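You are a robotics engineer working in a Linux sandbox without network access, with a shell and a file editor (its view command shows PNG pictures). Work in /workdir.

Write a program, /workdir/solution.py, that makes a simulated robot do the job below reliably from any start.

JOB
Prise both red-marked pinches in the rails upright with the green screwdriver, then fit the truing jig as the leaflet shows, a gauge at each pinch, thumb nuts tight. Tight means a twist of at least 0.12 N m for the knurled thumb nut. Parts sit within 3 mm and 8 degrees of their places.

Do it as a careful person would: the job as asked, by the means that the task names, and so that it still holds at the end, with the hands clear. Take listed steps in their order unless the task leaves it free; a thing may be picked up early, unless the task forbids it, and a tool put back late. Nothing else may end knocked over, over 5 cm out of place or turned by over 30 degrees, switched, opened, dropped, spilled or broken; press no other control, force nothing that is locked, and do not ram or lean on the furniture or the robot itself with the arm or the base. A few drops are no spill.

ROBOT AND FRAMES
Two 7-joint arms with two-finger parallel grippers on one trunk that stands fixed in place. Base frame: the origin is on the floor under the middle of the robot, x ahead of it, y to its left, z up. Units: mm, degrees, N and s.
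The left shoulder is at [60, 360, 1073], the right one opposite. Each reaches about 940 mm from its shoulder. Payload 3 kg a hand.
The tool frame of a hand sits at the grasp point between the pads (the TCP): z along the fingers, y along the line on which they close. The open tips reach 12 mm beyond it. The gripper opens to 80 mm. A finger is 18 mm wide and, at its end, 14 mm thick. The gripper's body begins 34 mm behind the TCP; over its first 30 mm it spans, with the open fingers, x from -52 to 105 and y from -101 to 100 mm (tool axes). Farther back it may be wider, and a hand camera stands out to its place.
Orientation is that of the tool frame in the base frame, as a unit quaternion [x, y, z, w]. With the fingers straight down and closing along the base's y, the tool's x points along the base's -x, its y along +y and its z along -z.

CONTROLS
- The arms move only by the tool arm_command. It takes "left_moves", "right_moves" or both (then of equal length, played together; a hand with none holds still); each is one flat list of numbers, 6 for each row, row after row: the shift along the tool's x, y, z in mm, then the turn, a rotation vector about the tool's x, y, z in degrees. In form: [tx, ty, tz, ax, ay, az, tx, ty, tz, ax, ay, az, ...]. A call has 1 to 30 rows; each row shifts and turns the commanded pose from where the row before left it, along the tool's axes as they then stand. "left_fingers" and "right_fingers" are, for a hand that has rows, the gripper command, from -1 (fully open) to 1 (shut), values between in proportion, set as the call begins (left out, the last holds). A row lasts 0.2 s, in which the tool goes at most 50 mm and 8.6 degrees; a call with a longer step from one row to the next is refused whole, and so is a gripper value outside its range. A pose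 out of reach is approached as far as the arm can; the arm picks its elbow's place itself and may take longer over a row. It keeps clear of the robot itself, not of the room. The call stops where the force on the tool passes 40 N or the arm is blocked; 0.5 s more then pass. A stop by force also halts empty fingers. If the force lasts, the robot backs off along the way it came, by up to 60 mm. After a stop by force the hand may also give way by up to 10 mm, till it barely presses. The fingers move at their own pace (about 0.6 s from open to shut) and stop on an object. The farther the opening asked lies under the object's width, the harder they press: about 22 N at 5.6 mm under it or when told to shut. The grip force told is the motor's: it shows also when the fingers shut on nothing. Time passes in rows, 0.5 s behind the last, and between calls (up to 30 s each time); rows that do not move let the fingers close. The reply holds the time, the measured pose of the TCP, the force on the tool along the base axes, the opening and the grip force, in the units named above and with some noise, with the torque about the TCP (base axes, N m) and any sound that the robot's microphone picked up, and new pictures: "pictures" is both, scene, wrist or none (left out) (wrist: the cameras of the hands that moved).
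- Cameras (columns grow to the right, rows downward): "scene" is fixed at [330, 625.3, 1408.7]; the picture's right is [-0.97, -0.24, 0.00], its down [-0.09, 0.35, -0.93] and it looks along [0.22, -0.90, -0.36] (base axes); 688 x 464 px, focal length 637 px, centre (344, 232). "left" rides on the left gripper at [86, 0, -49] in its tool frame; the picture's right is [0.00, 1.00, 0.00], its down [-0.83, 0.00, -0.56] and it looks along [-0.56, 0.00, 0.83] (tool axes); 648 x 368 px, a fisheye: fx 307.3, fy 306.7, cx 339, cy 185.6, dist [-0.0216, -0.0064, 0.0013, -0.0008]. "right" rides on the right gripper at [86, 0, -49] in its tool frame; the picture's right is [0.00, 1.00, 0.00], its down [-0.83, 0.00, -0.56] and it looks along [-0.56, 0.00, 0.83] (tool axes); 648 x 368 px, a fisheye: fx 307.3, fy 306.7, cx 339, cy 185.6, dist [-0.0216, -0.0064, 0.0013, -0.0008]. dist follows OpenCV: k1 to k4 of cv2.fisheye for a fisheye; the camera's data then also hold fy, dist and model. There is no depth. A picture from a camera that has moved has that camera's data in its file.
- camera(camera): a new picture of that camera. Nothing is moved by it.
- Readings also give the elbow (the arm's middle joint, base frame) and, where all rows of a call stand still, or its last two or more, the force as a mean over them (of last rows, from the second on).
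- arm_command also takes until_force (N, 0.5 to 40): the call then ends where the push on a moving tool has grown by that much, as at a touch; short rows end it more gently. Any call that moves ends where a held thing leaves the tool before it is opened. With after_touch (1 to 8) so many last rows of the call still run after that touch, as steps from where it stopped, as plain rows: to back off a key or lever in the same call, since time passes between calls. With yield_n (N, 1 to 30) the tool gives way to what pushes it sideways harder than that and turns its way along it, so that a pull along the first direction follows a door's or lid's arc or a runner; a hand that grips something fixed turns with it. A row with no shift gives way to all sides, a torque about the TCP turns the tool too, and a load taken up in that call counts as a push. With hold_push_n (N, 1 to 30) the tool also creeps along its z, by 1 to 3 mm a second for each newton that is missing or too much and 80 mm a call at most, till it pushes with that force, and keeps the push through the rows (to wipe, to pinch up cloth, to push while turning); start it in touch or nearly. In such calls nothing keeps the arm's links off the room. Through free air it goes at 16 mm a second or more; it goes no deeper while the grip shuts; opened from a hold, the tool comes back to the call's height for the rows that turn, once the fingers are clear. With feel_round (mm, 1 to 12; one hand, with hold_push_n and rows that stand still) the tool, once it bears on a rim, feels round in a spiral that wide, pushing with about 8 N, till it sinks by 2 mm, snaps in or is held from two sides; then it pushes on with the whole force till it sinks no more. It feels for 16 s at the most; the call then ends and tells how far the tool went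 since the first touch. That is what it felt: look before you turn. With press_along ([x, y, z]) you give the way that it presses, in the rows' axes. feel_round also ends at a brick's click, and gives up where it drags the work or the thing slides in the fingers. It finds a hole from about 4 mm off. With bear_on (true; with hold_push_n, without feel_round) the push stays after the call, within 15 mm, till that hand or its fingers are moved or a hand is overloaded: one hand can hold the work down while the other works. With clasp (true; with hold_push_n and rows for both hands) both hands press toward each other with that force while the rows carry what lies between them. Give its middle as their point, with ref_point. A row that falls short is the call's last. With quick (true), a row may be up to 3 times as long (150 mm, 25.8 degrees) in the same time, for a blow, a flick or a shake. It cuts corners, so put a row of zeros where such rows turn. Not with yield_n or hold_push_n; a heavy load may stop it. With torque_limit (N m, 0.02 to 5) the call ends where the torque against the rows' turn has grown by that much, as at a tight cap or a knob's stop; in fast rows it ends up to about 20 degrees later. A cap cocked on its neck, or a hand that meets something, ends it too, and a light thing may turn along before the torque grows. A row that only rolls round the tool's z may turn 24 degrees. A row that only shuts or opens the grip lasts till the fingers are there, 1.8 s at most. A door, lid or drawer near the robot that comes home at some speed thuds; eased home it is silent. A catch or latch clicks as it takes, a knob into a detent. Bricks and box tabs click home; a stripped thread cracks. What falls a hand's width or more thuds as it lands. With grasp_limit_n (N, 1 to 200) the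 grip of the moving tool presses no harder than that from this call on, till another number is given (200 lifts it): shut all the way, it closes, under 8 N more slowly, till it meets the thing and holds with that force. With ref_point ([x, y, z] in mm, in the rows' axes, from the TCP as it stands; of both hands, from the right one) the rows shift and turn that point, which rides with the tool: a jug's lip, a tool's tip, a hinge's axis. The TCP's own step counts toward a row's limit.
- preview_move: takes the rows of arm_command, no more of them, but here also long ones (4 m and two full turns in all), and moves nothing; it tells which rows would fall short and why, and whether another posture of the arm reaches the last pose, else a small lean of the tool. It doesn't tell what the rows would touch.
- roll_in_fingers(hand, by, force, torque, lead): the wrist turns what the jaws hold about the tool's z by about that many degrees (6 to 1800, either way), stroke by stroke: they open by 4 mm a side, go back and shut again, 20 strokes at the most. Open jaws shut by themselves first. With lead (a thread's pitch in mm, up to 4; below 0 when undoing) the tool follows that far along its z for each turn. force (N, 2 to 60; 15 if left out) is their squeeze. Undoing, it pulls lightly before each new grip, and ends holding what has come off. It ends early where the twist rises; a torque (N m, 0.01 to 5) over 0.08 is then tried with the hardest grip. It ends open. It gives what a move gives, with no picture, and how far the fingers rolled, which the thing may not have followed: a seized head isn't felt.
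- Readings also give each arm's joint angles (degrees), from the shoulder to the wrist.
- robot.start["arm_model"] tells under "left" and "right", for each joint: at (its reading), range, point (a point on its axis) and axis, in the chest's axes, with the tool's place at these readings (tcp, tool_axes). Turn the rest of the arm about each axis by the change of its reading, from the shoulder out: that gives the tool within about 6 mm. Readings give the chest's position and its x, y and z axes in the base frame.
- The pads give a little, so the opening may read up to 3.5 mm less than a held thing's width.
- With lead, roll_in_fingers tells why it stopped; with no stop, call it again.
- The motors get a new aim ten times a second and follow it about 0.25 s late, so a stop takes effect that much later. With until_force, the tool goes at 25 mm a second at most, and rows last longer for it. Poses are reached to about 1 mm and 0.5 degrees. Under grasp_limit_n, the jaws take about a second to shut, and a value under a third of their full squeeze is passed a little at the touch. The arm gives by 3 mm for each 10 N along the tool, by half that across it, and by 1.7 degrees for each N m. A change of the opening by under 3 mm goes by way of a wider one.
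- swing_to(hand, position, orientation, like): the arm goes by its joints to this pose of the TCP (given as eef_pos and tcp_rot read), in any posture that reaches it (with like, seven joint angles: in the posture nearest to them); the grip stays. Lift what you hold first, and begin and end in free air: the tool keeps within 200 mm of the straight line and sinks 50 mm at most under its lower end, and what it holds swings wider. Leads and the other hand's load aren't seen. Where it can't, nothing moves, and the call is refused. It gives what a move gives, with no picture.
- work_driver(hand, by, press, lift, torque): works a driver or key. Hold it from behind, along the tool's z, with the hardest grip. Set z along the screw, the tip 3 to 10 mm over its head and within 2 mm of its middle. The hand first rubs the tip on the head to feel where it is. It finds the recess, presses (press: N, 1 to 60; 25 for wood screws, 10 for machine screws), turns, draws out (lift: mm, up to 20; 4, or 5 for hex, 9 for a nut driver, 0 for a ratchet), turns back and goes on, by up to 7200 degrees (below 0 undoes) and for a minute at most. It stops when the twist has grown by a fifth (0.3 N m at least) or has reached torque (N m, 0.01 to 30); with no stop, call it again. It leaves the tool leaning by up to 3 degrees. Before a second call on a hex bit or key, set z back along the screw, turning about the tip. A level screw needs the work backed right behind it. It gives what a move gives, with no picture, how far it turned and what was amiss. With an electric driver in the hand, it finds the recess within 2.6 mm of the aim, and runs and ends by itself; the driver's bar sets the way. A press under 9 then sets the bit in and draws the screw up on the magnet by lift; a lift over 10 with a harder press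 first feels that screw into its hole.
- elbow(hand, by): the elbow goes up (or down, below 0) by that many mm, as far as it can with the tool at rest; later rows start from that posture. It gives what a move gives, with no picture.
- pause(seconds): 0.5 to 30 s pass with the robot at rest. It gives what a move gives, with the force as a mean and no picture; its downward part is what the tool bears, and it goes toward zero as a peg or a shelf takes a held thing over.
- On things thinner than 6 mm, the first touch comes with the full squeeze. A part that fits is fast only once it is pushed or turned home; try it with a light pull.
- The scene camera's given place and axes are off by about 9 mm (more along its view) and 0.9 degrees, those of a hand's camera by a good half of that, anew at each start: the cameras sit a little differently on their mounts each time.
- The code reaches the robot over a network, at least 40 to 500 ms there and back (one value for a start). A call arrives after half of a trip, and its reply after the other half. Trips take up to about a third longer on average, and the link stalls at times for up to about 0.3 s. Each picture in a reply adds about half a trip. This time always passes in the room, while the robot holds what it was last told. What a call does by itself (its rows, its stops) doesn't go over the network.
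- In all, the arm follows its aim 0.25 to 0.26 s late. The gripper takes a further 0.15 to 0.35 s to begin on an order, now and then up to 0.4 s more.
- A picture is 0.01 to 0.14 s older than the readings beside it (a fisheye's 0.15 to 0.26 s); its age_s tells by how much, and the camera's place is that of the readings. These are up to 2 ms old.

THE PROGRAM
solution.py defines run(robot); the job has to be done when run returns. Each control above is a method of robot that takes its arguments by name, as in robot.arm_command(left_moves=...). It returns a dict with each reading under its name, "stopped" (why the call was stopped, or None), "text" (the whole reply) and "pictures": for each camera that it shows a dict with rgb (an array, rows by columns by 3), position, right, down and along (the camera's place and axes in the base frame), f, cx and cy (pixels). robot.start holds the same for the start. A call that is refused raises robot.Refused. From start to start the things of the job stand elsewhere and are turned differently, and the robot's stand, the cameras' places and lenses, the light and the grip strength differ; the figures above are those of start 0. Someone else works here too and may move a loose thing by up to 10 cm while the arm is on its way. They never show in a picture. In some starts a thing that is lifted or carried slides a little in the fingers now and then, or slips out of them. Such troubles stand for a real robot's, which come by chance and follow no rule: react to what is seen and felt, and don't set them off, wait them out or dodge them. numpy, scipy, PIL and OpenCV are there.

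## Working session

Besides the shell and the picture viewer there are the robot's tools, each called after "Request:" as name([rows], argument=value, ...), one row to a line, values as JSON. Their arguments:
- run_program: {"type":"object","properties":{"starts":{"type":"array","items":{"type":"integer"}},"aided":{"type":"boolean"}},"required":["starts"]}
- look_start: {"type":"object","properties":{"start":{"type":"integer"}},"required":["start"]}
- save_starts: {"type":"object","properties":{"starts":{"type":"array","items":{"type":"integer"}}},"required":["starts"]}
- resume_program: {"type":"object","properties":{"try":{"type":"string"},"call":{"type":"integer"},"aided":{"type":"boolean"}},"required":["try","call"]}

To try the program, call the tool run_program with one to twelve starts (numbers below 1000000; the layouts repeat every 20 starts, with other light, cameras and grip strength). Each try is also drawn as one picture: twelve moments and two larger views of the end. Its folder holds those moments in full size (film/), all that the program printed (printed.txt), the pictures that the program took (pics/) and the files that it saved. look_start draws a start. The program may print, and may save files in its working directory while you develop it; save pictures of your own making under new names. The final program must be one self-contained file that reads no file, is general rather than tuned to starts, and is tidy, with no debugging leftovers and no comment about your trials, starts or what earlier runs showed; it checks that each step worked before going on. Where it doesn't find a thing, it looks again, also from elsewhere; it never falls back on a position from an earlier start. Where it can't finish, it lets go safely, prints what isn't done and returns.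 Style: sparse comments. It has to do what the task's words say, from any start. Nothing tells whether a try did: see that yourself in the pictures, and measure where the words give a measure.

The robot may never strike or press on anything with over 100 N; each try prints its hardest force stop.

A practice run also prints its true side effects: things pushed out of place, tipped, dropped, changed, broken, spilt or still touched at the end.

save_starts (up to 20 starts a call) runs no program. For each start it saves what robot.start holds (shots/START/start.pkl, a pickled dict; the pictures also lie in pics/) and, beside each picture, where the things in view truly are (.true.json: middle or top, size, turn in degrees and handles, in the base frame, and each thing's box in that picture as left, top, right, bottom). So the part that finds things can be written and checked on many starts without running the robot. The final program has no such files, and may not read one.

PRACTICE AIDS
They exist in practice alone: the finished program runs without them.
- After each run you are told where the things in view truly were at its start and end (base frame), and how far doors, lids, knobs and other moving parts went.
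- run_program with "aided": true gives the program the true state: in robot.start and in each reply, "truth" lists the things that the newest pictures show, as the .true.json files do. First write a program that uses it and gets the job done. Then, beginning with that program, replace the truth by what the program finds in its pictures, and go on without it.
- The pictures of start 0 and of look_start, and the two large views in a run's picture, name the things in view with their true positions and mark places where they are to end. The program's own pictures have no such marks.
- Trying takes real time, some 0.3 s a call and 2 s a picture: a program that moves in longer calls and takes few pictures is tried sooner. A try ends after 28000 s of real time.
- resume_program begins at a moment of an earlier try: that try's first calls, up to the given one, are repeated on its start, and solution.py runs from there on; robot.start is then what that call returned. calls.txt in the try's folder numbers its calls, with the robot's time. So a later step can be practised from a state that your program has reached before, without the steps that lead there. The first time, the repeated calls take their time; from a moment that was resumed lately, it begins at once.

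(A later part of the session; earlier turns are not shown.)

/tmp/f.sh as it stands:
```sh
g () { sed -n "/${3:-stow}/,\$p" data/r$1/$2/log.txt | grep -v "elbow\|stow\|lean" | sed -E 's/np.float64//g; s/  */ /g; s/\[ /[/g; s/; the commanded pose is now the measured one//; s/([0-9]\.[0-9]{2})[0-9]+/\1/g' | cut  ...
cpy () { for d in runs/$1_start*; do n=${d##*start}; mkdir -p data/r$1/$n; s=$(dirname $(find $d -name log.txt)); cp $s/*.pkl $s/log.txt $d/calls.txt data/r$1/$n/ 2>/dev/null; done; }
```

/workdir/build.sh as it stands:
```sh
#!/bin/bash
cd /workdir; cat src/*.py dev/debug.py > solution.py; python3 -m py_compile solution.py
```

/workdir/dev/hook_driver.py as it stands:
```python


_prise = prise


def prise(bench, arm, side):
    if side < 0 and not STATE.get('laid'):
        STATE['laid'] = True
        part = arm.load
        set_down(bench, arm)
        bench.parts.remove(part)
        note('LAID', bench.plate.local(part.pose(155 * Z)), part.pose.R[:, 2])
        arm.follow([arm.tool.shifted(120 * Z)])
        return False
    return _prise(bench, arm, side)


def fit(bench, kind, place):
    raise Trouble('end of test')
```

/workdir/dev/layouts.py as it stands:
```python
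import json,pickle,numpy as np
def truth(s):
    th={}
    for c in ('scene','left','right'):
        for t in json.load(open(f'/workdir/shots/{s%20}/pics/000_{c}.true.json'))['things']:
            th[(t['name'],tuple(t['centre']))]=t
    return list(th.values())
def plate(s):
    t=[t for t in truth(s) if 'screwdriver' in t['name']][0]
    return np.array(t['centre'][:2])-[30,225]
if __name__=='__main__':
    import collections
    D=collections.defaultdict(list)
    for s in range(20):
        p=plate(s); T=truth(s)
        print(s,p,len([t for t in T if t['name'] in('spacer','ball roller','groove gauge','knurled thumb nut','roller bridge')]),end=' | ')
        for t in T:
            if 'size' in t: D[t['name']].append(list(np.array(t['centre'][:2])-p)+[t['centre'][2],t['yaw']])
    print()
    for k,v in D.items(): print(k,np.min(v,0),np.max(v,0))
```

```bash
cd /workdir; cat src/l_driver.py src/z_run.py
```

```text
# ---------------------------------------------------------------- prising

HANDLE_GRIP = 180.0
LEANS = (14, 3, 17, 5, 22, 6, 22)


def driver_at(bench, x, y, z, yaw, lean=0.0):
    return bench.plate @ Pose([x, y, z], turn(Y, lean) @ turn(Z, yaw))


def driver_arm(bench):
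    return min(bench.arms, key=lambda arm: np.linalg.norm(bench.fixed['stand'].p - arm.shoulder))


def grip_driver(bench, arm, tool, approach, opening=48):
    """Grips the handle at this pose of the hand, coming by way of the offset; tells whether the hand has it."""
    arm.grip(opening)
    if not bench.go(arm, tool.shifted(1.5 * approach)):
        return False
    arm.settle(tool.shifted(approach), 1)
    arm.probe(tool, 6)
    if np.linalg.norm(arm.tool.p - tool.p) < 5:
        arm.settle(tool, 0.8)
        if abs(arm.grip(0) - 27.5) < 2.5:
            driver = bench.fixed.pop('driver')
            arm.load = Part(DRIVER, Pose(arm.tool.local(driver.p) * [1, 0, 1], tool.R.T @ driver.R))
            arm.load.width = arm.opening
            return True
        arm.grip(opening)
    bench.failed.append(tool)
    arm.follow([tool.shifted(2 * approach)], step=12)
    return False


def draw_driver(bench, arm):
    """Draws the screwdriver from its stand, gripped so that the arm reaches both pinches."""
    stowed = bench.fixed['driver']
    work = [driver_at(bench, 0, y, z, -90 * arm.sign, lean) for y in (PINCH, -PINCH) for z, lean in ((70, 0), (0, 22), (0, -22))]
    grips = [Pose(HANDLE_GRIP * Z, hand_turn(0, -pitch)) for pitch in range(0, 50, 5)]
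    tool = stowed @ min(grips, key=lambda g: max(0.55, *[arm.strain(p @ g) for p in work + [stowed.shifted(125 * Z)]]))
    note('driver grip', round(slope(tool.R[:, 2])))
    if grip_driver(bench, arm, tool, 35 * Z - 10 * tool.R[:, 2]):
        arm.follow([arm.tool.shifted(125 * Z)], step=8)


def plan_lift(bench, arm):
    """A grip on the lying screwdriver, at a slant that lets the hand hold it upright: pose and opening, or None."""
    lying, options = bench.fixed.pop('driver'), []
    space, bench.fixed['driver'] = bench.space(arm), lying
    for along, pitch, back, opening in grid(range(146, 197, 10), [*range(30, 101, 10), -70, -80], [0, 3, 6], [46, 37]):
        R = hand_turn(0, -pitch) if pitch > 0 else hand_turn(180, -pitch)
        tool = lying @ Pose(along * Z - back * R[:, 2], R)
        cost = abs(pitch) / 10 + back / 2 + abs(along - 170) / 15 - opening / 9 + 4 * bench.failures(tool)
        options += [(cost + arm.effort(tool), tool, opening)] * int(arm.strain(tool) < 0.95)
    for _, tool, opening in sorted(options, key=lambda option: option[0]):
        if space.finger_gap(tool, finger_boxes(opening, 28)) > 1 and space.gap(tool, BODY, 3) >= 3:
            if arm.gap(space, tool.shifted(50 * Z), 10, opening) >= 10:
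                return tool, opening
    return None


def lift_driver(bench, arm):
    plan = plan_lift(bench, arm)
    note('lift driver', plan and (bench.fixed['driver'].local(plan[0].p), slope(plan[0].R[:, 2]), plan[1]))
    if not plan:
        distance = lambda part: np.linalg.norm(part.pose.p - bench.fixed['driver'](170 * Z))
        move(bench, min(bench.parts, key=distance))
    elif grip_driver(bench, arm, plan[0], 35 * Z, plan[1]):
        arm.follow([arm.tool.shifted(70 * Z)], step=8)


def driver_in_stand(bench):
    return np.linalg.norm(bench.fixed['stand'].local(bench.fixed['driver'](SHAFT_LENGTH * Z))[:2]) < 10


def find_driver(bench, arm):
    """Looks for the screwdriver in its stand, then all over the bench."""
    stowed = bench.fixed['driver'] = bench.fixed['stand'] @ STOWED
    bench.surveyed = False
    shots = bench.looks(arm, stowed(HANDLE_MIDDLE * Z), 3, slants=(40,), distances=(230, 280))
    places = stowed(np.outer(steps(0, 100, 4) + HANDLE_MIDDLE, Z))
    score, pose = HANDLE.search(places, stowed.R[None], shots, [1, 1, 2, 0, 0, 0])
    note('in stand?', round(score, 2), stowed.local(pose.p), keep(shots, 'stand', stowed))
    turns = np.array([turn(Z, yaw) @ turn(Y, tilt) for yaw, tilt in grid(range(0, 360, 10), [100, 90, 80, 65, 45, 25])])
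    for slant in (0, 25) * int(score < 0.05):
        shots = bench.sweep(bench.arms, bench.spots(125, 40), slants=(slant, 20))
        places = np.vstack([bench.spots(5, 18) + z * Z for z in (20, 45, 80)])
        for peak in peaks(places, colour_votes(bench, shots, places, 'green'), 0.6, 40, 8):
            near = peak + grid(steps(-30, 30, 10), steps(-30, 30, 10), [-8, 8])
            score, pose = max((score, pose), HANDLE.search(near, turns, best_views(bench, shots, peak, 4), [5, 5, 5, 5, 5, 5], 5, 4), key=lambda fit: fit[0])
            note('  lying?', bench.plate.local(peak), round(score, 2), bench.plate.local(pose.p), pose.R[:, 2])
        keep(shots, 'lying', pose)
        if score > 0.05:
            bench.fixed['driver'] = pose @ Pose(-HANDLE_MIDDLE * Z)
            shots = bench.looks(bench.use(arm), pose.p, 3, distances=(200, 240))
            score, pose = HANDLE.refine(pose, shots, [3, 3, 3, 3, 3, 3])
            axis = pose.R[:, 2]
            pose = Pose(pose.p, turn(Z, heading(axis)) @ turn(Y, math.degrees(math.acos(axis[2]))))
            note('  close', round(score, 2), bench.plate.local(pose.p), axis, check(Part(DRIVER, pose @ Pose(-52.5 * Z)), shots), keep(shots, 'close', pose))
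            if score > 0.2:
                break
    if score < 0.05:
        raise Trouble('the screwdriver slipped from the hand and was not found')
    bench.fixed['driver'], bench.surveyed = pose @ Pose(-HANDLE_MIDDLE * Z), True


def fit_driver(held, tool, shots, rolls):
    """The screwdriver's pose, given that it may have swung or slid between the pads, which square its handle."""
    starts = [held.swung(turn(tool.R[:, 1], angle), tool.p) @ flat_pose(0, 0, slide, roll)
              for angle, slide, roll in grid(steps(-15, 15, 0.75), steps(-16, 8, 4), rolls)]
    scores = DRIVER.shape.score(np.array([s.p for s in starts]), np.array([s.R for s in starts]), shots, 2)
    starts = [held] + [starts[k] for k in np.argsort(-scores)[:4 * len(rolls)]]
    fits = [DRIVER.shape.refine(start, shots, [2, 2, 1.5, 1, 1, 0], (3, 2, 2, 1, 1, 0, 0, 0, 0, 0)) for start in starts]
    return max(fits, key=lambda fit: fit[0])


def measure_driver(bench, arm, rolls=(0,)):
    """Has the other hand's camera see where the tip is, and by which of the rolls the blade is turned."""
    other = bench.other(arm)
    tools = [arm.holding_at(driver_at(bench, -40, 0, 75, yaw)) for yaw in range(0, 360, 45)]
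    if not bench.go(arm, min(tools, key=lambda tool: -arm.sign * tool.R[0, 1])) or not still_held(arm):
        return False
    shots = bench.looks(other, arm.held(30 * Z), 3, slants=(65,), distances=(190, 240))
    bench.park(other)
    score, pose = fit_driver(arm.held, arm.tool, shots, rolls)
    note('driver', len(shots), round(score, 2), arm.held.local(pose.p), turn_vector(arm.held.R.T @ pose.R), keep(shots, 'driver', arm.held))
    if len(shots) > 1 and score > DRIVER.least:
        arm.load.pose = arm.tool.inverse() @ pose
    return still_held(arm)


def hold_driver(bench, arm, for_work):
    """Sees to it that the hand holds the screwdriver, if for work in the grip that it gets in the stand."""
    for attempt in range(8):
        if arm.load and not still_held(arm):
            arm.load = None
            arm.grip(60)
        if not arm.load:
            if attempt > 1 or 'driver' not in bench.fixed:
                find_driver(bench, arm)
            if not for_work and driver_in_stand(bench):
                return
            arm.askew = not driver_in_stand(bench)
            (lift_driver if arm.askew else draw_driver)(bench, bench.use(arm))
        if arm.load and measure_driver(bench, arm, (0, 45, 90, -45) if arm.askew else (0,)):
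            if not (arm.askew and for_work):
                return
            insert_driver(bench, arm)
    raise Trouble('the screwdriver could not be taken up')


def pinch_angle(bench, arm, side):
    """How far the red piece of rail leans into the groove, seen from straight above."""
    for shot in bench.looks(bench.use(arm), bench.plate([0, side * PINCH, RAIL_TOP]), 1, slants=(0, 15), distances=(130, 170)):
        across = steps(-6, 8, 0.1)
        red = shot.plan(shot.rgb @ np.float32([1, -0.5, -0.5]), bench.plate, -side * across, side * PINCH + steps(-11, 11, 1), RAIL_TOP)
        red = np.median(red, 1)
        edge = across[np.argmax(red > red.max() / 2)]
        note('pinch', side, round(edge, 2), round(red.max()), bench.plate.local(shot.eye.p), flaps([shot]))
        if red.max() > 15:
            return math.degrees((3.0 - edge) / (RAIL_TOP - 3))
    return None


def prise(bench, arm, side):
    """Slides the blade along the groove into the pinch at this end, and levers the bent rail back."""
    yaw, y = -90 * arm.sign, side * PINCH
    at = lambda x, y, z: arm.holding_at(driver_at(bench, x, y, z, yaw))
    tip = lambda: bench.plate.local(arm.held.p)
    if not bench.go(arm, at(0, y - 27 * side, 65)):
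        return False
    arm.settle(at(0, y - 27 * side, RAIL_TOP + 6))
    done = arm.probe(at(0, y - 27 * side, -3), 3) and tip()[2] < 9
    note('floor', tip(), done)
    if done:
        arm.load.pose = arm.tool.inverse() @ arm.held.shifted(Z * (3 - tip()[2]))
        arm.settle(at(0, y - 27 * side, 15))
        arm.follow([at(4 * side, y - 27 * side, 15), at(4 * side, y, 15), at(2.5 * side, y, 12)], step=4)
        arm.press(11, -arm.held.R[:, 2])
        done = tip()[2] < 11
        note('wedged', tip(), done)
    lean = 0
    for goal in LEANS + (0,) if done else ():
        count = math.ceil(abs(goal - lean) / 2)
        row = np.r_[0, 0, 0, bench.plate.R[:, 1] @ arm.tool.R * side * (lean - goal) / count]
        pivot = [float(v) for v in arm.load.pose(3 * Z)]
        if goal:
            arm.press(11, -arm.held.R[:, 2], [row] * count + [STILL] * 3, ref_point=pivot)
        else:
            arm.command([row] * count + [STILL] * 3, ref_point=pivot)
        note('lean', goal, tip(), moment(arm), arm.reading['stopped'])
        lean = goal
    arm.follow([arm.tool.shifted(Z * (65 - tip()[2]) - side * X)], step=8)
    return done


def insert_driver(bench, arm):
    """Feels the held screwdriver into its stand and lets go of it there."""
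    stowed = bench.fixed['stand'] @ STOWED
    target = min((stowed @ flat_pose(0, 0, 0, yaw) for yaw in (0, 180)), key=lambda pose: arm.effort(arm.holding_at(pose.shifted(100 * Z))))
    entry = POST[2] - STOWED.p[2]
    at = lambda x, y, z: arm.holding_at(target @ Pose([x, y, z]))
    height = lambda: arm.held.p[2] - stowed.p[2]
    if not bench.go(arm, at(0, 0, entry + 18)):
        return
    for y, x in grid([0, 2, -2], [0, 1.3, -1.3, 2.6, -2.6, 3.9, -3.9]):
        if not still_held(arm):
            return
        arm.settle(at(x, y, entry + 4), 0.4)
        arm.probe(at(x, y, entry - 12), 3)
        note('stow', x, y, round(height() - entry, 1), stowed.local(arm.held.p))
        if height() < entry - 8:
            arm.probe(at(x, y, -3), 6)
            note('stow', round(height(), 1), stowed.local(arm.held.p))
            if height() < 25:
                arm.load, bench.fixed['driver'] = None, stowed
                arm.grip(48)
                arm.follow([arm.tool.shifted(55 * Z - 15 * arm.tool.R[:, 2])], step=10)
                return
        arm.follow([arm.tool.shifted(Z * (entry + 4 - height()))], step=8)


def stow_driver(bench):
    arm = driver_arm(bench)
    for _ in range(4):
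        hold_driver(bench, arm, False)
        if arm.load:
            insert_driver(bench, arm)
        if not arm.load:
            return
    raise Trouble('the screwdriver did not go back into its stand')


def straighten(bench, side):
    arm = driver_arm(bench)
    for attempt in range(7):
        if attempt or not (arm.load and still_held(arm)):
            hold_driver(bench, arm, True)
        if prise(bench, arm, side):
            angle = pinch_angle(bench, bench.other(arm), side)
            bench.use(arm)
            if angle is not None and angle < 2.5:
                return
    raise Trouble('a pinch did not come upright')


# ---------------------------------------------------------------- the job

def tasks(bench):
    """The job's steps in their order, each as its name and its action."""
    yield 'finding the things', bench.survey
    yield 'prising the near pinch', lambda: straighten(bench, 1)
    yield 'prising the far pinch', lambda: straighten(bench, -1)
    yield 'putting the screwdriver back', lambda: stow_driver(bench)
    for kind, place in assembly():
        yield 'fitting a ' + kind.name, lambda kind=kind, place=place: fit(bench, kind, bench.plate @ place)
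    for kind, place in assembly()[:2]:
        yield 'checking a ' + kind.name, lambda kind=kind, place=place: recheck(bench, kind, bench.plate @ place)


def let_go(bench, arm):
    if arm.load and arm.load.kind is DRIVER and still_held(arm):
        insert_driver(bench, arm)
    if arm.load:
        set_down(bench, arm)


def run(robot):
    bench = Bench(robot)
    to_do = list(tasks(bench))
    try:
        while to_do:
            to_do[0][1]()
            to_do.pop(0)
        print('Done: both pinches are upright and the jig is fitted.')
    except (Trouble, robot.Refused) as trouble:
        print('Stopped: %s. Not done: %s.' % (trouble, ', '.join(name for name, _ in to_do)))
    for arm in bench.arms if bench.fixed else ():
        try:
            let_go(bench, arm)
            bench.park(arm)
        except (Trouble, robot.Refused) as trouble:
            print('The %s hand is not clear: %s.' % (arm.side, trouble))
```

```bash
cd /workdir; ./build.sh; cat dev/hook_driver.py >> solution.py; python3 -m py_compile solution.py
```

```text
(no output)
```

Request:
run_program(starts=[82,87,88], aided=true)

```text
start 82: the simulator could not run this start; take another

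start 87: the simulator could not run this start; take another

start 88: the simulator could not run this start; take another
```

Request:
run_program(starts=[102,107,108], aided=true)

```text
start 102: the program ran to its end; ended at 657 s after 343 calls; force stops 0; side effects: none; picture: runs/022_start102/film.png
truly, at the start (base frame, mm): groove gauge middle [617.0, -326.0, 979.0], turned -89.0 degrees; groove gauge middle [690.0, -422.0, 973.0], turned -43.0 degrees; spacer middle [509.0, -164.0, 964.0], turned 108.0 degrees; spacer middle [654.0, -128.0, 964.0], turned 114.0 degrees; ball roller middle [621.0, -30.0, 977.0], turned -61.0 degrees; ball roller middle [502.0, -66.0, 965.0], turned 26.0 degrees; spacer middle [461.0, -226.0, 964.0], turned -110.0 degrees; spacer middle [598.0, -439.0, 964.0], turned -25.0 degrees; roller bridge middle [507.0, 29.0, 964.0], turned -121.0 degrees; knurled thumb nut middle [562.0, -357.0, 986.0], turned 34.0 degrees; knurled thumb nut middle [578.0, -397.0, 986.0], turned -89.0 degrees; green flat screwdriver middle [620.0, 125.0, 1070.0], turned 47.0 degrees; near pinched rail middle [588.0, -15.0, 982.0], turned to 18.0 degrees (shut -2.0, open 24.0); jig parts board middle [556.0, -362.0, 972.0], turned -89.0 degrees; far pinched rail middle [592.0, -185.0, 982.0], turned to 18.0 degrees (shut -2.0, open 24.0); jig leaflet middle [784.0, -132.0, 1093.0], turned -91.0 degrees
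truly, at the end (base frame, mm): groove gauge middle [617.0, -326.0, 979.0], turned -89.0 degrees; groove gauge middle [690.0, -422.0, 973.0], turned -43.0 degrees; spacer middle [509.0, -164.0, 964.0], turned 108.0 degrees; spacer middle [654.0, -128.0, 964.0], turned 114.0 degrees; ball roller middle [621.0, -30.0, 977.0], turned -61.0 degrees; ball roller middle [502.0, -66.0, 965.0], turned 26.0 degrees; spacer middle [461.0, -226.0, 964.0], turned -110.0 degrees; spacer middle [598.0, -439.0, 964.0], turned -25.0 degrees; roller bridge middle [507.0, 29.0, 964.0], turned -121.0 degrees; knurled thumb nut middle [562.0, -357.0, 986.0], turned 34.0 degrees; knurled thumb nut middle [578.0, -397.0, 986.0], turned -89.0 degrees; vice jaw middle [358.0, 500.0, 970.0], slid to 0.0 (shut 0.0, open 80.0); vice screw bar middle [283.0, 500.0, 946.0], turned to 0.0 degrees (shut 0.0, open 200.0); jig parts board middle [556.0, -362.0, 972.0], turned -89.0 degrees; green flat screwdriver middle [620.0, 127.0, 1071.0], turned -65.0 degrees
truly, parts that move: near pinched rail turns from -2 (shut) to 24 (open) degrees: 18 at the start, -1.2 to 18 on the way, -1.2 at the end; far pinched rail turns from -2 (shut) to 24 (open) degrees: 18 at the start, -1.1 to 18 on the way, -1.1 at the end; top tool cabinet drawer slides from 0 (shut) to 375 (open) mm: 0 at the start, 0 to 0 on the way, 0 at the end; second tool cabinet drawer slides from 0 (shut) to 375 (open) mm: 0 at the start, 0 to 0 on the way, 0 at the end; vice jaw slides from 0 (shut) to 80 (open) mm: 0 at the start, 0 to 0 on the way, 0 at the end; vice screw bar turns from 0 (shut) to 200 (open) degrees: 0 at the start, 0 to 0 on the way, 0 at the end; bottom right small parts cabinet drawer slides from 0 (shut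) to 125 (open) mm: 0 at the start, 0 to 0 on the way, 0 at the end
Stopped: end of test. Not done: fitting a gauge, fitting a gauge, fitting a spacer, fitting a spacer, fitting a roller, fitting a roller, fitting a spacer, fitting a spacer, fitting a bridge, fitting a thumb nut, fitting a thumb nut, checking a gauge, checking a gauge.

start 107: the program ran to its end; ended at 1378 s after 878 calls; force stops 0; side effects: none; picture: runs/022_start107/film.png
truly, at the start (base frame, mm): groove gauge middle [562.0, -190.0, 973.0], turned 108.0 degrees; groove gauge middle [515.0, -346.0, 979.0], turned -93.0 degrees; spacer middle [378.0, -76.0, 964.0], turned 31.0 degrees; spacer middle [403.0, -223.0, 964.0], turned 25.0 degrees; ball roller middle [419.0, -26.0, 965.0], turned -163.0 degrees; ball roller middle [612.0, -343.0, 965.0], turned -3.0 degrees; spacer middle [512.0, 35.0, 976.0], turned -48.0 degrees; spacer middle [365.0, -382.0, 964.0], turned -72.0 degrees; roller bridge middle [416.0, 184.0, 964.0], turned 6.0 degrees; knurled thumb nut middle [431.0, -132.0, 971.0], turned -89.0 degrees; knurled thumb nut middle [413.0, -340.0, 986.0], turned -46.0 degrees; green flat screwdriver middle [520.0, 175.0, 1070.0], turned 47.0 degrees; near pinched rail middle [488.0, 35.0, 982.0], turned to 18.0 degrees (shut -2.0, open 24.0); jig parts board middle [454.0, -309.0, 972.0], turned -93.0 degrees; far pinched rail middle [492.0, -135.0, 982.0], turned to 18.0 degrees (shut -2.0, open 24.0); jig leaflet middle [685.0, -70.0, 1093.0], turned -90.0 degrees
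truly, at the end (base frame, mm): groove gauge middle [562.0, -190.0, 973.0], turned 108.0 degrees; groove gauge middle [515.0, -346.0, 979.0], turned -93.0 degrees; spacer middle [393.0, -167.0, 964.0], turned 31.0 degrees; spacer middle [403.0, -223.0, 964.0], turned 25.0 degrees; ball roller middle [395.0, -83.0, 965.0], turned 45.0 degrees; ball roller middle [612.0, -343.0, 965.0], turned -3.0 degrees; spacer middle [512.0, 35.0, 976.0], turned -48.0 degrees; spacer middle [365.0, -382.0, 964.0], turned -72.0 degrees; roller bridge middle [416.0, 184.0, 964.0], turned 6.0 degrees; knurled thumb nut middle [431.0, -132.0, 971.0], turned -89.0 degrees; knurled thumb nut middle [413.0, -340.0, 986.0], turned -46.0 degrees; jig parts board middle [454.0, -309.0, 972.0], turned -93.0 degrees; far pinched rail middle [492.0, -135.0, 982.0], turned to 18.0 degrees (shut -2.0, open 24.0)
truly, parts that move: near pinched rail turns from -2 (shut) to 24 (open) degrees: 18 at the start, -1.5 to 18 on the way, -1.5 at the end; far pinched rail turns from -2 (shut) to 24 (open) degrees: 18 at the start, 18 to 18 on the way, 18 at the end; top tool cabinet drawer slides from 0 (shut) to 375 (open) mm: 0 at the start, 0 to 0 on the way, 0 at the end; second tool cabinet drawer slides from 0 (shut) to 375 (open) mm: 0 at the start, 0 to 0 on the way, 0 at the end; vice jaw slides from 0 (shut) to 80 (open) mm: 0 at the start, 0 to 0 on the way, 0 at the end; vice screw bar turns from 0 (shut) to 200 (open) degrees: 0 at the start, 0 to 0 on the way, 0 at the end; bottom right small parts cabinet drawer slides from 0 (shut) to 125 (open) mm: 0 at the start, 0 to 0 on the way, 0 at the end; bottom left small parts cabinet drawer slides from 0 (shut) to 125 (open) mm: 0 at the start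, 0 to 0 on the way, 0 at the end
Stopped: the screwdriver could not be taken up. Not done: prising the far pinch, putting the screwdriver back, fitting a gauge, fitting a gauge, fitting a spacer, fitting a spacer, fitting a roller, fitting a roller, fitting a spacer, fitting a spacer, fitting a bridge, fitting a thumb nut, fitting a thumb nut, checking a gauge, checking a gauge.

start 108: the program ran to its end; ended at 394 s after 268 calls; force stops 0; side effects: none; picture: runs/022_start108/film.png
truly, at the start (base frame, mm): groove gauge middle [616.0, -216.0, 973.0], turned 95.0 degrees; groove gauge middle [580.0, -273.0, 979.0], turned -90.0 degrees; spacer middle [408.0, -106.0, 964.0], turned 61.0 degrees; spacer middle [509.0, 13.0, 976.0], turned -80.0 degrees; ball roller middle [458.0, 41.0, 965.0], turned -56.0 degrees; ball roller middle [603.0, -143.0, 965.0], turned 172.0 degrees; spacer middle [566.0, -26.0, 976.0], turned -114.0 degrees; spacer middle [645.0, -280.0, 964.0], turned 27.0 degrees; roller bridge middle [424.0, 205.0, 964.0], turned -31.0 degrees; knurled thumb nut middle [521.0, -119.0, 981.0], turned 85.0 degrees; knurled thumb nut middle [502.0, -297.0, 986.0], turned 176.0 degrees; green flat screwdriver middle [570.0, 225.0, 1070.0], turned 47.0 degrees; jig parts board middle [518.0, -238.0, 972.0], turned -90.0 degrees; near pinched rail middle [538.0, 85.0, 982.0], turned to 18.0 degrees (shut -2.0, open 24.0); far pinched rail middle [542.0, -85.0, 982.0], turned to 18.0 degrees (shut -2.0, open 24.0); jig leaflet middle [735.0, -20.0, 1093.0], turned -90.0 degrees
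truly, at the end (base frame, mm): groove gauge middle [616.0, -216.0, 973.0], turned 95.0 degrees; groove gauge middle [580.0, -273.0, 979.0], turned -90.0 degrees; spacer middle [408.0, -106.0, 964.0], turned 61.0 degrees; spacer middle [509.0, 13.0, 976.0], turned -80.0 degrees; ball roller middle [458.0, 41.0, 965.0], turned -56.0 degrees; ball roller middle [603.0, -143.0, 965.0], turned 172.0 degrees; spacer middle [566.0, -26.0, 976.0], turned -114.0 degrees; spacer middle [645.0, -280.0, 964.0], turned 27.0 degrees; roller bridge middle [424.0, 205.0, 964.0], turned -31.0 degrees; knurled thumb nut middle [521.0, -119.0, 981.0], turned 85.0 degrees; knurled thumb nut middle [502.0, -297.0, 986.0], turned 176.0 degrees; green flat screwdriver middle [570.0, 225.0, 1070.0], turned -17.0 degrees; vice jaw middle [308.0, 600.0, 970.0], slid to 0.0 (shut 0.0, open 80.0); jig parts board middle [518.0, -238.0, 972.0], turned -90.0 degrees
truly, parts that move: near pinched rail turns from -2 (shut) to 24 (open) degrees: 18 at the start, 18 to 18 on the way, 18 at the end; far pinched rail turns from -2 (shut) to 24 (open) degrees: 18 at the start, 18 to 18 on the way, 18 at the end; top tool cabinet drawer slides from 0 (shut) to 375 (open) mm: 0 at the start, 0 to 0 on the way, 0 at the end; vice jaw slides from 0 (shut) to 80 (open) mm: 0 at the start, 0 to 0 on the way, 0 at the end; second tool cabinet drawer slides from 0 (shut) to 375 (open) mm: 0 at the start, 0 to 0 on the way, 0 at the end; bottom right small parts cabinet drawer slides from 0 (shut) to 125 (open) mm: 0 at the start, 0 to 0 on the way, 0 at the end; vice screw bar turns from 0 (shut) to 200 (open) degrees: 0 at the start, 0 to 0 on the way, 0 at the end
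Stopped: a pinch did not come upright. Not done: prising the near pinch, prising the far pinch, putting the screwdriver back, fitting a gauge, fitting a gauge, fitting a spacer, fitting a spacer, fitting a roller, fitting a roller, fitting a spacer, fitting a spacer, fitting a bridge, fitting a thumb nut, fitting a thumb nut, checking a gauge, checking a gauge.
```

```bash
cd /workdir; . /tmp/f.sh; cpy 022; for n in 102 107 108; do echo "=== $n"; g 022 $n "driver grip" 170 | head -90; done
```

```text
=== 102
 185 driver grip 45
 220 no route right [100.8 -23. 218.3] [30.9 17.8 0. 119.9] 0.88 [10. -42.8 15.4 148.5 41. 49.3 -56.5]
 232 driver 3 0.53 [0.7 -0.6 0.3] [0. 1.2 0. ] 
 242 floor [0.5 57.6 3.4] True
 251 wedged [3.5 86. 9. ] True
 290 pinch 1 3.6 128 [-2.2 80.7 136.1] {'near': -1.2, 'far ': 18.0}
 308 set down [-85.6 78.5 2.9] 44 90 [-1.2 1. 0.7]
 312 LAID [-86.3 233.5 2.8] [-0. 1. -0.]
 328 in stand? -0.52 [1.6 1.1 195.9] 
 401 lying? [-83.2 189.7 8. ] 0.43 [-86.8 234. 1.5] [-0. 1. -0.]
 401 lying? [-93.1 229.6 68. ] 0.43 [-86.8 234. 1.5] [-0. 1. -0.]
 401 lying? [-88. 269.5 8. ] 0.48 [-86.9 234.1 2.2] [-0. 1. -0.]
 401 lying? [275.2 288.9 68. ] 0.48 [-86.9 234.1 2.2] [-0. 1. -0.]
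 432 close 0.5 [-86.9 233.9 2.9] [-0. 1. 0.] TRUE[-0.3 0.6 -0.6] t90 
 432 lift driver (array([-1.9, -0. , 188.3]), 49.52, 46)
 466 no route right [62. 1. 195.4] [31. 17.5 0. 119.5] 0.59 [17.5 -31.8 11.6 145. 37.5 40.1 -54. ]
 466 no route right [101.2 -21.6 216.5] [31. 17.5 0. 119.5] 0.87 [17.5 -31.8 11.6 145. 37.5 40.1 -54. ]
 478 driver 3 0.49 [-0.2 0. 2.5] [0.2 -0. -0. ] 
 505 driver grip 45
 535 no route right [99.3 -23.1 216. ] [30.9 17.8 0. 119.9] 0.86 [25.8 -41.3 3.4 149.5 29. 43.7 -47.1]
 545 driver 3 0.54 [0.8 0.2 0.3] [0.3 0.1 -0. ] 
 554 floor [-1.2 -55.2 3.5] True
 563 wedged [-1.8 -85.7 7.7] True
 600 pinch -1 3.6 112 [6.4 -82.5 135.6] {'far ': -1.1, 'near': -1.2}
 619 no route right [96.8 -23.4 213.8] [30.9 18. 0. 120.2] 0.85 [33.3 -41.4 -3.1 150.4 22.6 41.5 -42.9]
 628 driver 3 0.53 [0.5 -1. 2. ] [-0.2 -0.1 -0. ] 
 656 end: real 506 s, cpu 67 s, 69 pictures
=== 107
 158 driver grip 35
 202 driver 3 0.52 [-0.4 -0.5 1.5] [-0.1 0.2 0. ] 
 213 floor [1.2 58.6 4.4] True
 220 wedged [1.8 85.7 7.8] True
 254 pinch 1 3.7 76 [-30.4 79.8 152.8] {'near': -1.5, 'far ': 18.0}
 266 set down [-96.6 211.2 -7. ] 37 72 [0.4 -1.9 0.6]
 270 LAID [-97.1 63.4 39.8] [-0. -1. 0.3]
 284 in stand? -0.55 [-2.3 0.5 172.1] 
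 344 lying? [-108.5 79.9 33. ] 0.28 [-115.3 65.1 7.6] [-0.1 -1. 0.1]
 344 lying? [-108.5 30.1 68. ] 0.28 [-115.3 65.1 7.6] [-0.1 -1. 0.1]
 344 lying? [-113.5 119.8 8. ] 0.28 [-115.3 65.1 7.6] [-0.1 -1. 0.1]
 366 close 0.45 [-115. 64.8 3.3] [-0. -1. 0.] TRUE[-0.5 -1.5 -0.4] t180 
 366 lift driver None
 382 inspect roller right [-67.6 21.5 -6.5] 0 0.65 TRUE[0.6 -0.7 -0.3] t0
 382 grasp right 7.9 [0. -10. 0. 0.] [-0. -0. 9.1] 46.97 False
 398 hover 0.5 [-0.2 0. 0. ]
 409 picked -0.3 33.0 [0.6 -0. 8.9]
 416 set down [-73.2 5.3 -6.4] 10 0 [0.8 1.1 -0. ]
 423 lift driver None
 433 inspect roller right [-73.2 5.6 -6.5] 0 0.64 TRUE[0.2 -0.8 -0.3] t0
 433 grasp right 7.6 [0. -10. 0. 0.] [0. 0. 9.2] 46.96 False
 451 hover 0.48 [0.2 -0.2 0. ]
 463 picked -0.1 33.0 [1.3 -0. 9.1]
 470 set down [-74. -19.3 -6.6] 10 0 [-0.1 0.5 -0.2]
 484 in stand? -0.55 [1.7 -0.5 216.8] 
 552 lying? [-108.5 99.8 33. ] 0.36 [-115. 65.1 3.5] [-0. -1. -0.]
 552 lying? [-118.5 60. 8. ] 0.44 [-115.2 65.1 3.8] [-0.1 -1. -0. ]
 552 lying? [-113.5 20.1 8. ] 0.44 [-115.2 65.1 3.8] [-0.1 -1. -0. ]
 577 close 0.42 [-114. 65. 2.1] [-0. -1. 0.] TRUE[-1.3 -1.7 0.3] t180 
 577 lift driver None
 591 inspect spacer right [-112.1 -25.8 -8. ] 0 0.67 TRUE[0.1 -0.4 0.2] t0
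 591 grasp right 4.6 [0. 0. 0. 0.] [0. -0. 9.5] 31.96 False
 597 hover 0.64 [0.2 0.2 0. ]
 606 picked -0.8 18.5 [-1.2 0. 8.6]
 612 set down [-97.1 -116.8 -8.1] 0 0 [0.5 -1.1 -0.1]
 628 in stand? -0.55 [1.3 -0.2 217.8] 
 697 lying? [-108.5 79.9 33. ] 0.16 [-112. 68.2 19. ] [-0.1 -1. 0.2]
 697 lying? [-108.5 30.1 68. ] 0.21 [-111.7 66.5 22.2] [-0. -0.9 0.4]
 697 lying? [-113.5 119.8 8. ] 0.36 [-115.3 64.5 3.1] [-0.1 -1. 0. ]
 721 close 0.45 [-115. 64.7 3.3] [-0. -1. 0.] TRUE[-0.3 -1.4 -0.2] t180 
 721 lift driver None
 734 inspect roller right [-73.7 -18.9 -6.5] 0 0.69 TRUE[-0.3 -0.3 -0.3] t0
 734 grasp right 6.9 [0. 0. 0. 165.] [0. -0. 8.7] 46.97 False
 752 hover 0.63 [-0.3 0.1 0. ]
 761 picked -0.7 34.1 [0.6 -0. 8. ]
 769 set down [-97.1 -32.2 -6.4] 0 0 [0.7 -0.4 -0. ]
 784 in stand? -0.53 [0.2 1.5 186.3] 
 856 lying? [-108.5 69.9 8. ] 0.44 [-115.3 65. 3.1] [-0.1 -1. -0. ]
 856 lying? [-113.5 109.8 8. ] 0.44 [-115.3 65. 3.1] [-0.1 -1. -0. ]
 856 lying? [-113.5 30.1 68. ] 0.44 [-115.3 65. 3.1] [-0.1 -1. -0. ]
 856 lying? [264.7 -333.7 68. ] 0.44 [-115.3 65. 3.1] [-0.1 -1. -0. ]
 885 close 0.42 [-114.2 65.1 2.3] [-0. -1. 0.] TRUE[-1.2 -1.8 0.1] t180 
 885 lift driver None
 901 inspect roller right [-97.2 -31.7 -6.5] 0 0.69 TRUE[0.2 -0.5 -0.3] t0
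 901 grasp right 4.7 [0. 0. 0. -30.] [-0. 0. 8.7] 46.98 False
 907 hover 0.61 [-0.1 -0.1 0. ]
 919 picked -0.5 33.2 [-0.1 0. 8.2]
 925 set down [-97.8 -32.9 -6.7] 0 0 [-0.2 -1.2 -0.2]
 942 in stand? -0.55 [1.5 1.6 214.8] 
1010 lying? [-108.5 94.8 33. ] 0.38 [-115.3 65.1 3. ] [-0.1 -1. -0. ]
1010 lying? [-108.5 35. 68. ] 0.38 [-115.3 65.1 3. ] [-0.1 -1. -0. ]
1032 close 0.45 [-114.9 65.2 2.9] [-0. -1. 0.] TRUE[-0.5 -1.9 0.4] t180 
1032 lift driver None
1047 inspect roller right [-97.7 -32.2 -6.5] 0 0.69 TRUE[-0.3 -1. -0.3] t0
1047 grasp right 4.6 [0. 0. 0. -30.] [-0. -0. 8.7] 46.97 False
1053 hover 0.63 [-0.1 -0.4 0. ]
1063 picked -0.1 33.5 [0.2 -0. 8.6]
1069 set down [-96.4 -55.9 -6.1] 0 0 [1.3 -0.2 0.4]
1083 in stand? -0.55 [0.3 0.3 217.6] 
1152 lying? [-108.5 99.8 33. ] 0.36 [-115.3 64.5 3. ] [-0.1 -1. -0. ]
1152 lying? [-113.5 60. 8. ] 0.43 [-115.5 65.2 3.1] [-0.1 -1. -0. ]
1152 lying? [-118.5 20.1 8. ] 0.43 [-115.5 65.2 3.1] [-0.1 -1. -0. ]
1176 close 0.41 [-115.1 65.3 3.4] [-0.1 -1. -0. ] TRUE[-0.6 -2. -1.2] t180 
1176 lift driver None
1190 inspect roller right [-96.4 -55.5 -6.5] 0 0.63 TRUE[0.4 -0.8 -0.3] t0
1190 grasp right 4.8 [0. 0. 0. -15.] [-0. -0. 8.7] 46.96 False
1196 hover 0.63 [0. 0.3 0. ]
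1206 picked -0.1 33.7 [-0.4 0. 8.7]
1213 set down [-73.7 4.6 -4.6] 8 8 [0.3 0.4 -0.4]
1227 in stand? -0.54 [-3.2 3.4 227.5] 
1296 lying? [-108.5 89.9 33. ] 0.11 [-112.1 67.4 17.9] [-0.1 -1. 0.2]
1296 lying? [-108.5 30.1 68. ] 0.2 [-111.6 62.8 23.4] [-0. -0.9 0.3]
1315 close 0.36 [-113.9 64. 2.6] [-0.1 -1. 0. ] TRUE[-2.3 -0.6 2.1] t180 
1315 lift driver None
1334 inspect roller right [-73.8 5.4 -6.5] 0 0.61 TRUE[-0.2 -0.6 -0.3] t0
1334 grasp right 7.2 [0. 0. 0. 150.] [2.5 0. 8.7] 46.97 False
1351 hover 0.61 [-0.3 0. 0. ]
1361 picked -0.1 34.1 [2.5 -0. 8.8]
1370 set down [-94.7 -32.6 -6.2] 0 0 [3. -0.8 0.3]
1378 end: real 1069 s, cpu 231 s, 216 pictures
=== 108
 151 driver grip 40
 178 no route right [99. -24.2 219. ] [30.9 17.8 0. 119.9] 0.7 [35.8 -37.9 10.2 148.3 24.2 36.2 -29.3]
 178 no route right [63.6 -60.5 224.7] [19.6 33.7 0. 149.9] 0.93 [35.8 -37.9 10.2 148.3 24.2 36.2 -29.3]
 188 driver 3 0.41 [0.4 -2.1 2.2] [-0.9 0. 0. ] 
 198 floor [0.4 57.8 19.2] False
 209 no route right [100.1 -24.9 217.5] [30.9 17.8 0. 119.9] 0.7 [42.9 -37.5 3.4 148.7 17.4 35. -24.9]
 209 no route right [64.7 -61.2 223.2] [19.6 33.7 0. 149.9] 0.93 [42.9 -37.5 3.4 148.7 17.4 35. -24.9]
 217 driver 3 0.4 [-0.2 0.9 -1.6] [-0. 0.1 0. ] 
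 225 floor [-0.7 57.4 4.2] True
 237 wedged [-0.7 82. 13.5] False
 249 no route right [99.1 -22.1 216.9] [30.9 17.9 0. 120. ] 0.7 [39.4 -37.2 7.2 148.4 21.1 35.2 -27.3]
 249 no route right [63.8 -58.6 222.6] [19.5 33.8 0. 150. ] 0.93 [39.4 -37.2 7.2 148.4 21.1 35.2 -27.3]
 257 driver 3 0.38 [24.7 1.2 4.4] [0.1 -8.4 -0.1] 
 265 floor [1.7 58. 18.8] False
 276 no route right [98.5 -24. 217.6] [30.9 17.9 0. 120.1] 0.7 [46.5 -37.3 0.6 148.8 14. 34.2 -22.2]
 276 no route right [63.2 -60.5 223.2] [19.4 33.8 0. 150.1] 0.92 [46.5 -37.3 0.6 148.8 14. 34.2 -22.2]
 285 driver 3 0.4 [-1.2 -0.8 0.4] [0.1 0.6 0. ] 
 291 floor [0.4 57.3 19.2] False
 303 no route right [99.8 -24.4 215.8] [30.9 17.8 0. 120. ] 0.7 [48.3 -37.2 -1.6 148.8 12. 34.3 -21.1]
 303 no route right [64.4 -60.8 221.4] [19.5 33.8 0. 150. ] 0.92 [48.3 -37.2 -1.6 148.8 12. 34.3 -21.1]
 311 driver 3 0.4 [0.3 -0.2 -1.7] [0.1 -0.1 -0. ] 
 318 floor [0.1 57.3 17.4] False
 329 no route right [100.3 -25. 216.1] [30.9 17.9 0. 120.1] 0.7 [50. -37.3 -3. 149.2 10.6 33.5 -20.2]
 329 no route right [65. -61.4 221.7] [19.4 33.8 0. 150.1] 0.93 [50. -37.3 -3. 149.2 10.6 33.5 -20.2]
 337 driver 3 0.42 [0.1 -0.5 2.1] [-0.1 0.2 -0. ] 
 344 floor [0.1 58.1 19.6] False
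 355 no route right [98.2 -25.2 217.4] [30.9 18. 0. 120.3] 0.69 [49.5 -37.8 -2.3 149.3 11.1 34.1 -20.3]
 355 no route right [63. -61.7 222.9] [19.3 33.9 0. 150.3] 0.92 [49.5 -37.8 -2.3 149.3 11.1 34.1 -20.3]
 363 driver 3 0.42 [-1. 0.2 -0.7] [-0. 0.2 -0. ] 
 370 floor [1.2 58.1 19. ] False
 393 end: real 327 s, cpu 47 s, 54 pictures
```

```bash
cd /workdir; ls data/r022/108; sed -n 1,30p data/r022/108/log.txt | cut -c1-250; cat dev/dv.py; cat dev/t37.py; ls runs/022_start108 runs/022_start108/film
```

```text
calls.txt
driver001.pkl
driver002.pkl
driver003.pkl
driver004.pkl
driver005.pkl
driver006.pkl
driver007.pkl
log.txt
   6 overview [0.  0.  0.1] [550.2  10.9 936. ]
  30 calibrate left True [539.5   0.4 973. ] 0.032357135343606215 [-3.9  5.1 -5.4 -0.2 -0.7 -0.2]
  86 elbow right [ -10.9 -313.2 1388.2] [   3.5 -330.3 1391.7] [ 13.  -20.9  32.3 140.3 -42.3  52.3 -80. ] None
  91 calibrate right True [539.7   0.3 972.8] 0.06327833477030854 [-1.2 -0.4  0.1  0.4 -0.5 -0.3]
 102 elbow right [-103.8 -389.6 1353.9] [ -87.2 -415.7 1359.1] [  25.9  -43.     9.8  157.5  -17.5   49.6 -118.7] None
 105 elbow right [ -55.7 -432.1 1369.7] [ -57.2 -430.9 1367.9] [  23.2  -38.7  -14.5  150.7  -13.9   62.  -144.8] None
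 123 fixed [ 0.3 -0.2  0.3 -0.2 -0.3  0.7] {'plate': (array([0., 0., 0.]), 0.1), 'leaflet': (array([ 99.2, -18.4, -12. ]), 0.0), 'stand': (array([ 30. , 224.8, -12. ]), 0.2), 'driver': (array([ 30. , 224.8,  -4. ]), 0.2), 'tray': (array([ 80.7, -19.9
 123 parts 11 shots 30
 123     bridge [-116.   205.2   -7.5] 0 0.78 TRUE[ 0.5 -0.3 -0.5] t0 
 123     roller [  62.9 -142.7   -6.5] 0 0.58 TRUE[ 0.2 -0.6 -0.5] t0 
 123     roller [-82.1  40.9  -6.5] 0 0.66 TRUE[ 0.5 -0.1 -0.5] t0 
 123     gauge [  39.5 -273.2   14. ] 0 0.45 TRUE[ 0.4 -0.2 -0.5] t0 
 123     thumb nut [ -38.3 -296.8   14.5] 0 0.32 TRUE[ 0.2 -0.5 -0.5] t0 
 123     gauge [  75.9 -215.7    8. ] 0 0.33 TRUE[ 0.1 -0.6 -0.5] t0 
 123     thumb nut [ -19.  -119.4    9. ] 10 0.47 TRUE[0.2 0.1 0.1] t9 
 123     spacer [ 104.5 -280.    -8. ] 0 0.54 TRUE[ 0.5 -0.4  0. ] t0 
 123     spacer [ 25.6 -25.9   4. ] 0 0.49 TRUE[ 0.7 -0.4  0. ] t0 
 123     spacer [-131.9 -105.8   -8. ] 0 0.61 TRUE[ 0.1 -0.4  0. ] t0 
 123     spacer [-31.   13.6   4. ] 0 0.46 TRUE[ 0.3 -0.8  0. ] t0 
 151 driver grip 40
 171 elbow right [-109.  -295.8 1344.8] [-109.2 -296.8 1344.6] [-17.6 -48.    7.1 125.6   5.6 102.  -11.6] None
 178 elbow right [ -99.4 -367.3 1357.8] [ -52.6 -424.8 1369.9] [ 35.8 -37.9  10.2 148.3  24.2  36.2 -29.3] None
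 178 no route right [ 99.  -24.2 219. ] [ 30.9  17.8   0.  119.9] 0.7 [ 35.8 -37.9  10.2 148.3  24.2  36.2 -29.3]
 178 no route right [ 63.6 -60.5 224.7] [ 19.6  33.7   0.  149.9] 0.93 [ 35.8 -37.9  10.2 148.3  24.2  36.2 -29.3]
 188 driver 3 0.41 [ 0.4 -2.1  2.2] [-0.9  0.   0. ] 
 198 floor [ 0.4 57.8 19.2] False
 202 elbow right [-116.4 -404.6 1344.1] [-113.9 -405.9 1343.7] [ 10.6 -48.3  -7.9 125.7  -5.8 102.1   4.1] None
 209 no route right [100.1 -24.9 217.5] [ 30.9  17.8   0.  119.9] 0.7 [ 42.9 -37.5   3.4 148.7  17.4  35.  -24.9]
 209 no route right [ 64.7 -61.2 223.2] [ 19.6  33.7   0.  149.9] 0.93 [ 42.9 -37.5   3.4 148.7  17.4  35.  -24.9]
 217 driver 3 0.4 [-0.2  0.9 -1.6] [-0.   0.1  0. ] 
import sys,pickle,glob,time; sys.path.insert(0,'/workdir/dev')
import numpy as np
np.set_printoptions(suppress=True,linewidth=200,precision=2)
for f in sorted(glob.glob('/workdir/src/[a-y]_*.py')): exec(compile(open(f).read(),f,'exec'),globals())
MOUNT=np.array([[0,1,0],[-.8266,0,-.5629],[-.5629,0,.8266]]).T
class FakeArm:
    def __init__(s,side): s.side=side; s.mount=np.zeros(6); s.opening=40; s.balance=np.ones(3,np.float32)
def mkshot(d,arm,opening=40):
    R=np.array([d['right'],d['down'],d['along']]).T@MOUNT.T
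    arm.tool=Pose(np.array(d['position'])-R@LENS,R); arm.opening=opening
    return Shot(d,arm)
def save(n,im): cv2.imwrite('/workdir/v/'+n+'.png',np.ascontiguousarray(np.clip(im,0,255).astype(np.uint8)[:,:,::-1]))
def tile(ims,cols):
    ims=list(ims)
    while len(ims)%cols: ims.append(ims[0]*0)
    return np.vstack([np.hstack(ims[i:i+cols]) for i in range(0,len(ims),cols)])
def top(shot,frame,x0,x1,y0,y1,z,s,g=0):
    xs=np.arange(x1,x0,-1/s); ys=np.arange(y1,y0,-1/s)
    im=np.clip(shot.plan(shot.rgb,frame,xs,ys,z),0,255).astype(np.uint8)
    if g:
        for x in range(int(np.ceil(x0/g))*g,int(x1)+1,g):
            r=int(round((x1-x)*s)); cv2.line(im,(0,r),(8,r),(0,255,255)); cv2.putText(im,str(x),(9,r+4),0,.35,(0,255,255))
            for y in range(int(np.ceil(y0/g))*g,int(y1)+1,g):
                c=int(round((y1-y)*s)); im[max(r-1,0):r+1,max(c-1,0):c+1]=(0,255,255)
        for y in range(int(np.ceil(y0/g))*g,int(y1)+1,g):
            c=int(round((y1-y)*s)); cv2.putText(im,str(y),(c-12,12),0,.35,(0,255,255))
    return im
import layouts,os
def dataset(s,cal=True):
    D,T=pickle.load(open(f'/workdir/data/d{s}.pkl','rb'))
    A={h:FakeArm(h) for h in('left','right')}; S=[]
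    for t,h,d,tr in D:
        d=dict(d); d['rgb']=cv2.imdecode(d['rgb'],1); x=mkshot(d,A[h],80); x.tag=t; x.truth=tr; S.append(x)
    o=np.r_[layouts.plate(s),972]; f=f'/workdir/data/cal{s}.pkl'
    if not cal: return S,Pose(o),T
    if not os.path.exists(f):
        plate,ok=calibrate([x for x in S if x.tag in('over','cal','sur')],Pose(o))
        print(s,ok,plate.p-o,round(heading(plate.R[:,0]),2),A['left'].mount,A['right'].mount)
        pickle.dump((plate.p,plate.R,A['left'].mount,A['right'].mount),open(f,'wb'))
    p,R,A['left'].mount,A['right'].mount=pickle.load(open(f,'rb'))
    for x in S: x.remount()
    for a in A.values(): balance_colours(a,[x for x in S if x.tag=='cal'],Pose(p,R))
    return S,Pose(p-[0,0,.8],R),T
SETS=sorted(int(f.split('/d')[-1][:-4]) for f in glob.glob('/workdir/data/d[0-9]*.pkl'))
def kept(f):
    data,(p,R),fixed=pickle.load(open(f,'rb')); A={}; S=[]
    for d,side,mount,bal,op,tr in data:
        a=A.setdefault(side,FakeArm(side)); a.mount=mount; a.balance=bal
        d=dict(d); d['rgb']=cv2.imdecode(d['rgb'],1); x=mkshot(d,a,op); x.truth=tr; S.append(x)
    site=Site(); site.listed=fixed.pop('parts',[]); site.fixed={n:Pose(*v) for n,v in fixed.items()}
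    return S,Pose(p,R),site
def overlay(shot,shape,pose,centre,half,zoom,gamma=1.0,dots=True):
    c=shot.project(np.array([centre]))[0]
    M=np.array([[zoom,0,(half-c[0])*zoom],[0,zoom,(half-c[1])*zoom]])
    im=cv2.warpAffine((255*(shot.rgb/255.)**gamma).astype(np.uint8),M,(int(2*half*zoom),)*2,flags=cv2.INTER_CUBIC)
    if shape is not None and dots:
        P,T,A,B,r=np.split(shape.lines,[3,6,9,12],axis=1); e=pose.local(shot.eye.p)
        a,b=((e-P)*A).sum(1)>0,((e-P)*B).sum(1)>0
        for u in shot.project(pose(P[np.where(r[:,0]>0,a^b,a|b)]))@M[:,:2].T+M[:,2]: cv2.circle(im,tuple(np.int32(u+.5)),1,(255,0,255),-1)
    return im
exec(open('/workdir/dev/dv.py').read())
for f in sys.argv[1:]:
    S,held,site=kept(f); tool=held@Pose([0,0,180],DOWN); t=time.time()
    out=[]
    for rolls in ((0,),(0,45,90,-45)):
        h=held if len(rolls)==1 else held@flat_pose(0,0,0,45)
        sc,p=fit_driver(h,tool,S,rolls); out+=[round(sc,2),held.local(p.p).round(1),turn_vector(held.R.T@p.R).round(1)]
    print(f[-17:],*out,'%.0fs'%(time.time()-t),flush=True)
runs/022_start108:
calls.txt
driver001.pkl
driver002.pkl
driver003.pkl
driver004.pkl
driver005.pkl
driver006.pkl
driver007.pkl
film
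film.png
log.txt
pics
printed.txt
solution.py

runs/022_start108/film:
00_0s.png
01_23s.png
02_49s.png
03_69s.png
04_91s.png
05_110s.png
06_163s.png
07_193s.png
08_230s.png
09_274s.png
10_343s.png
11_394s.png
```

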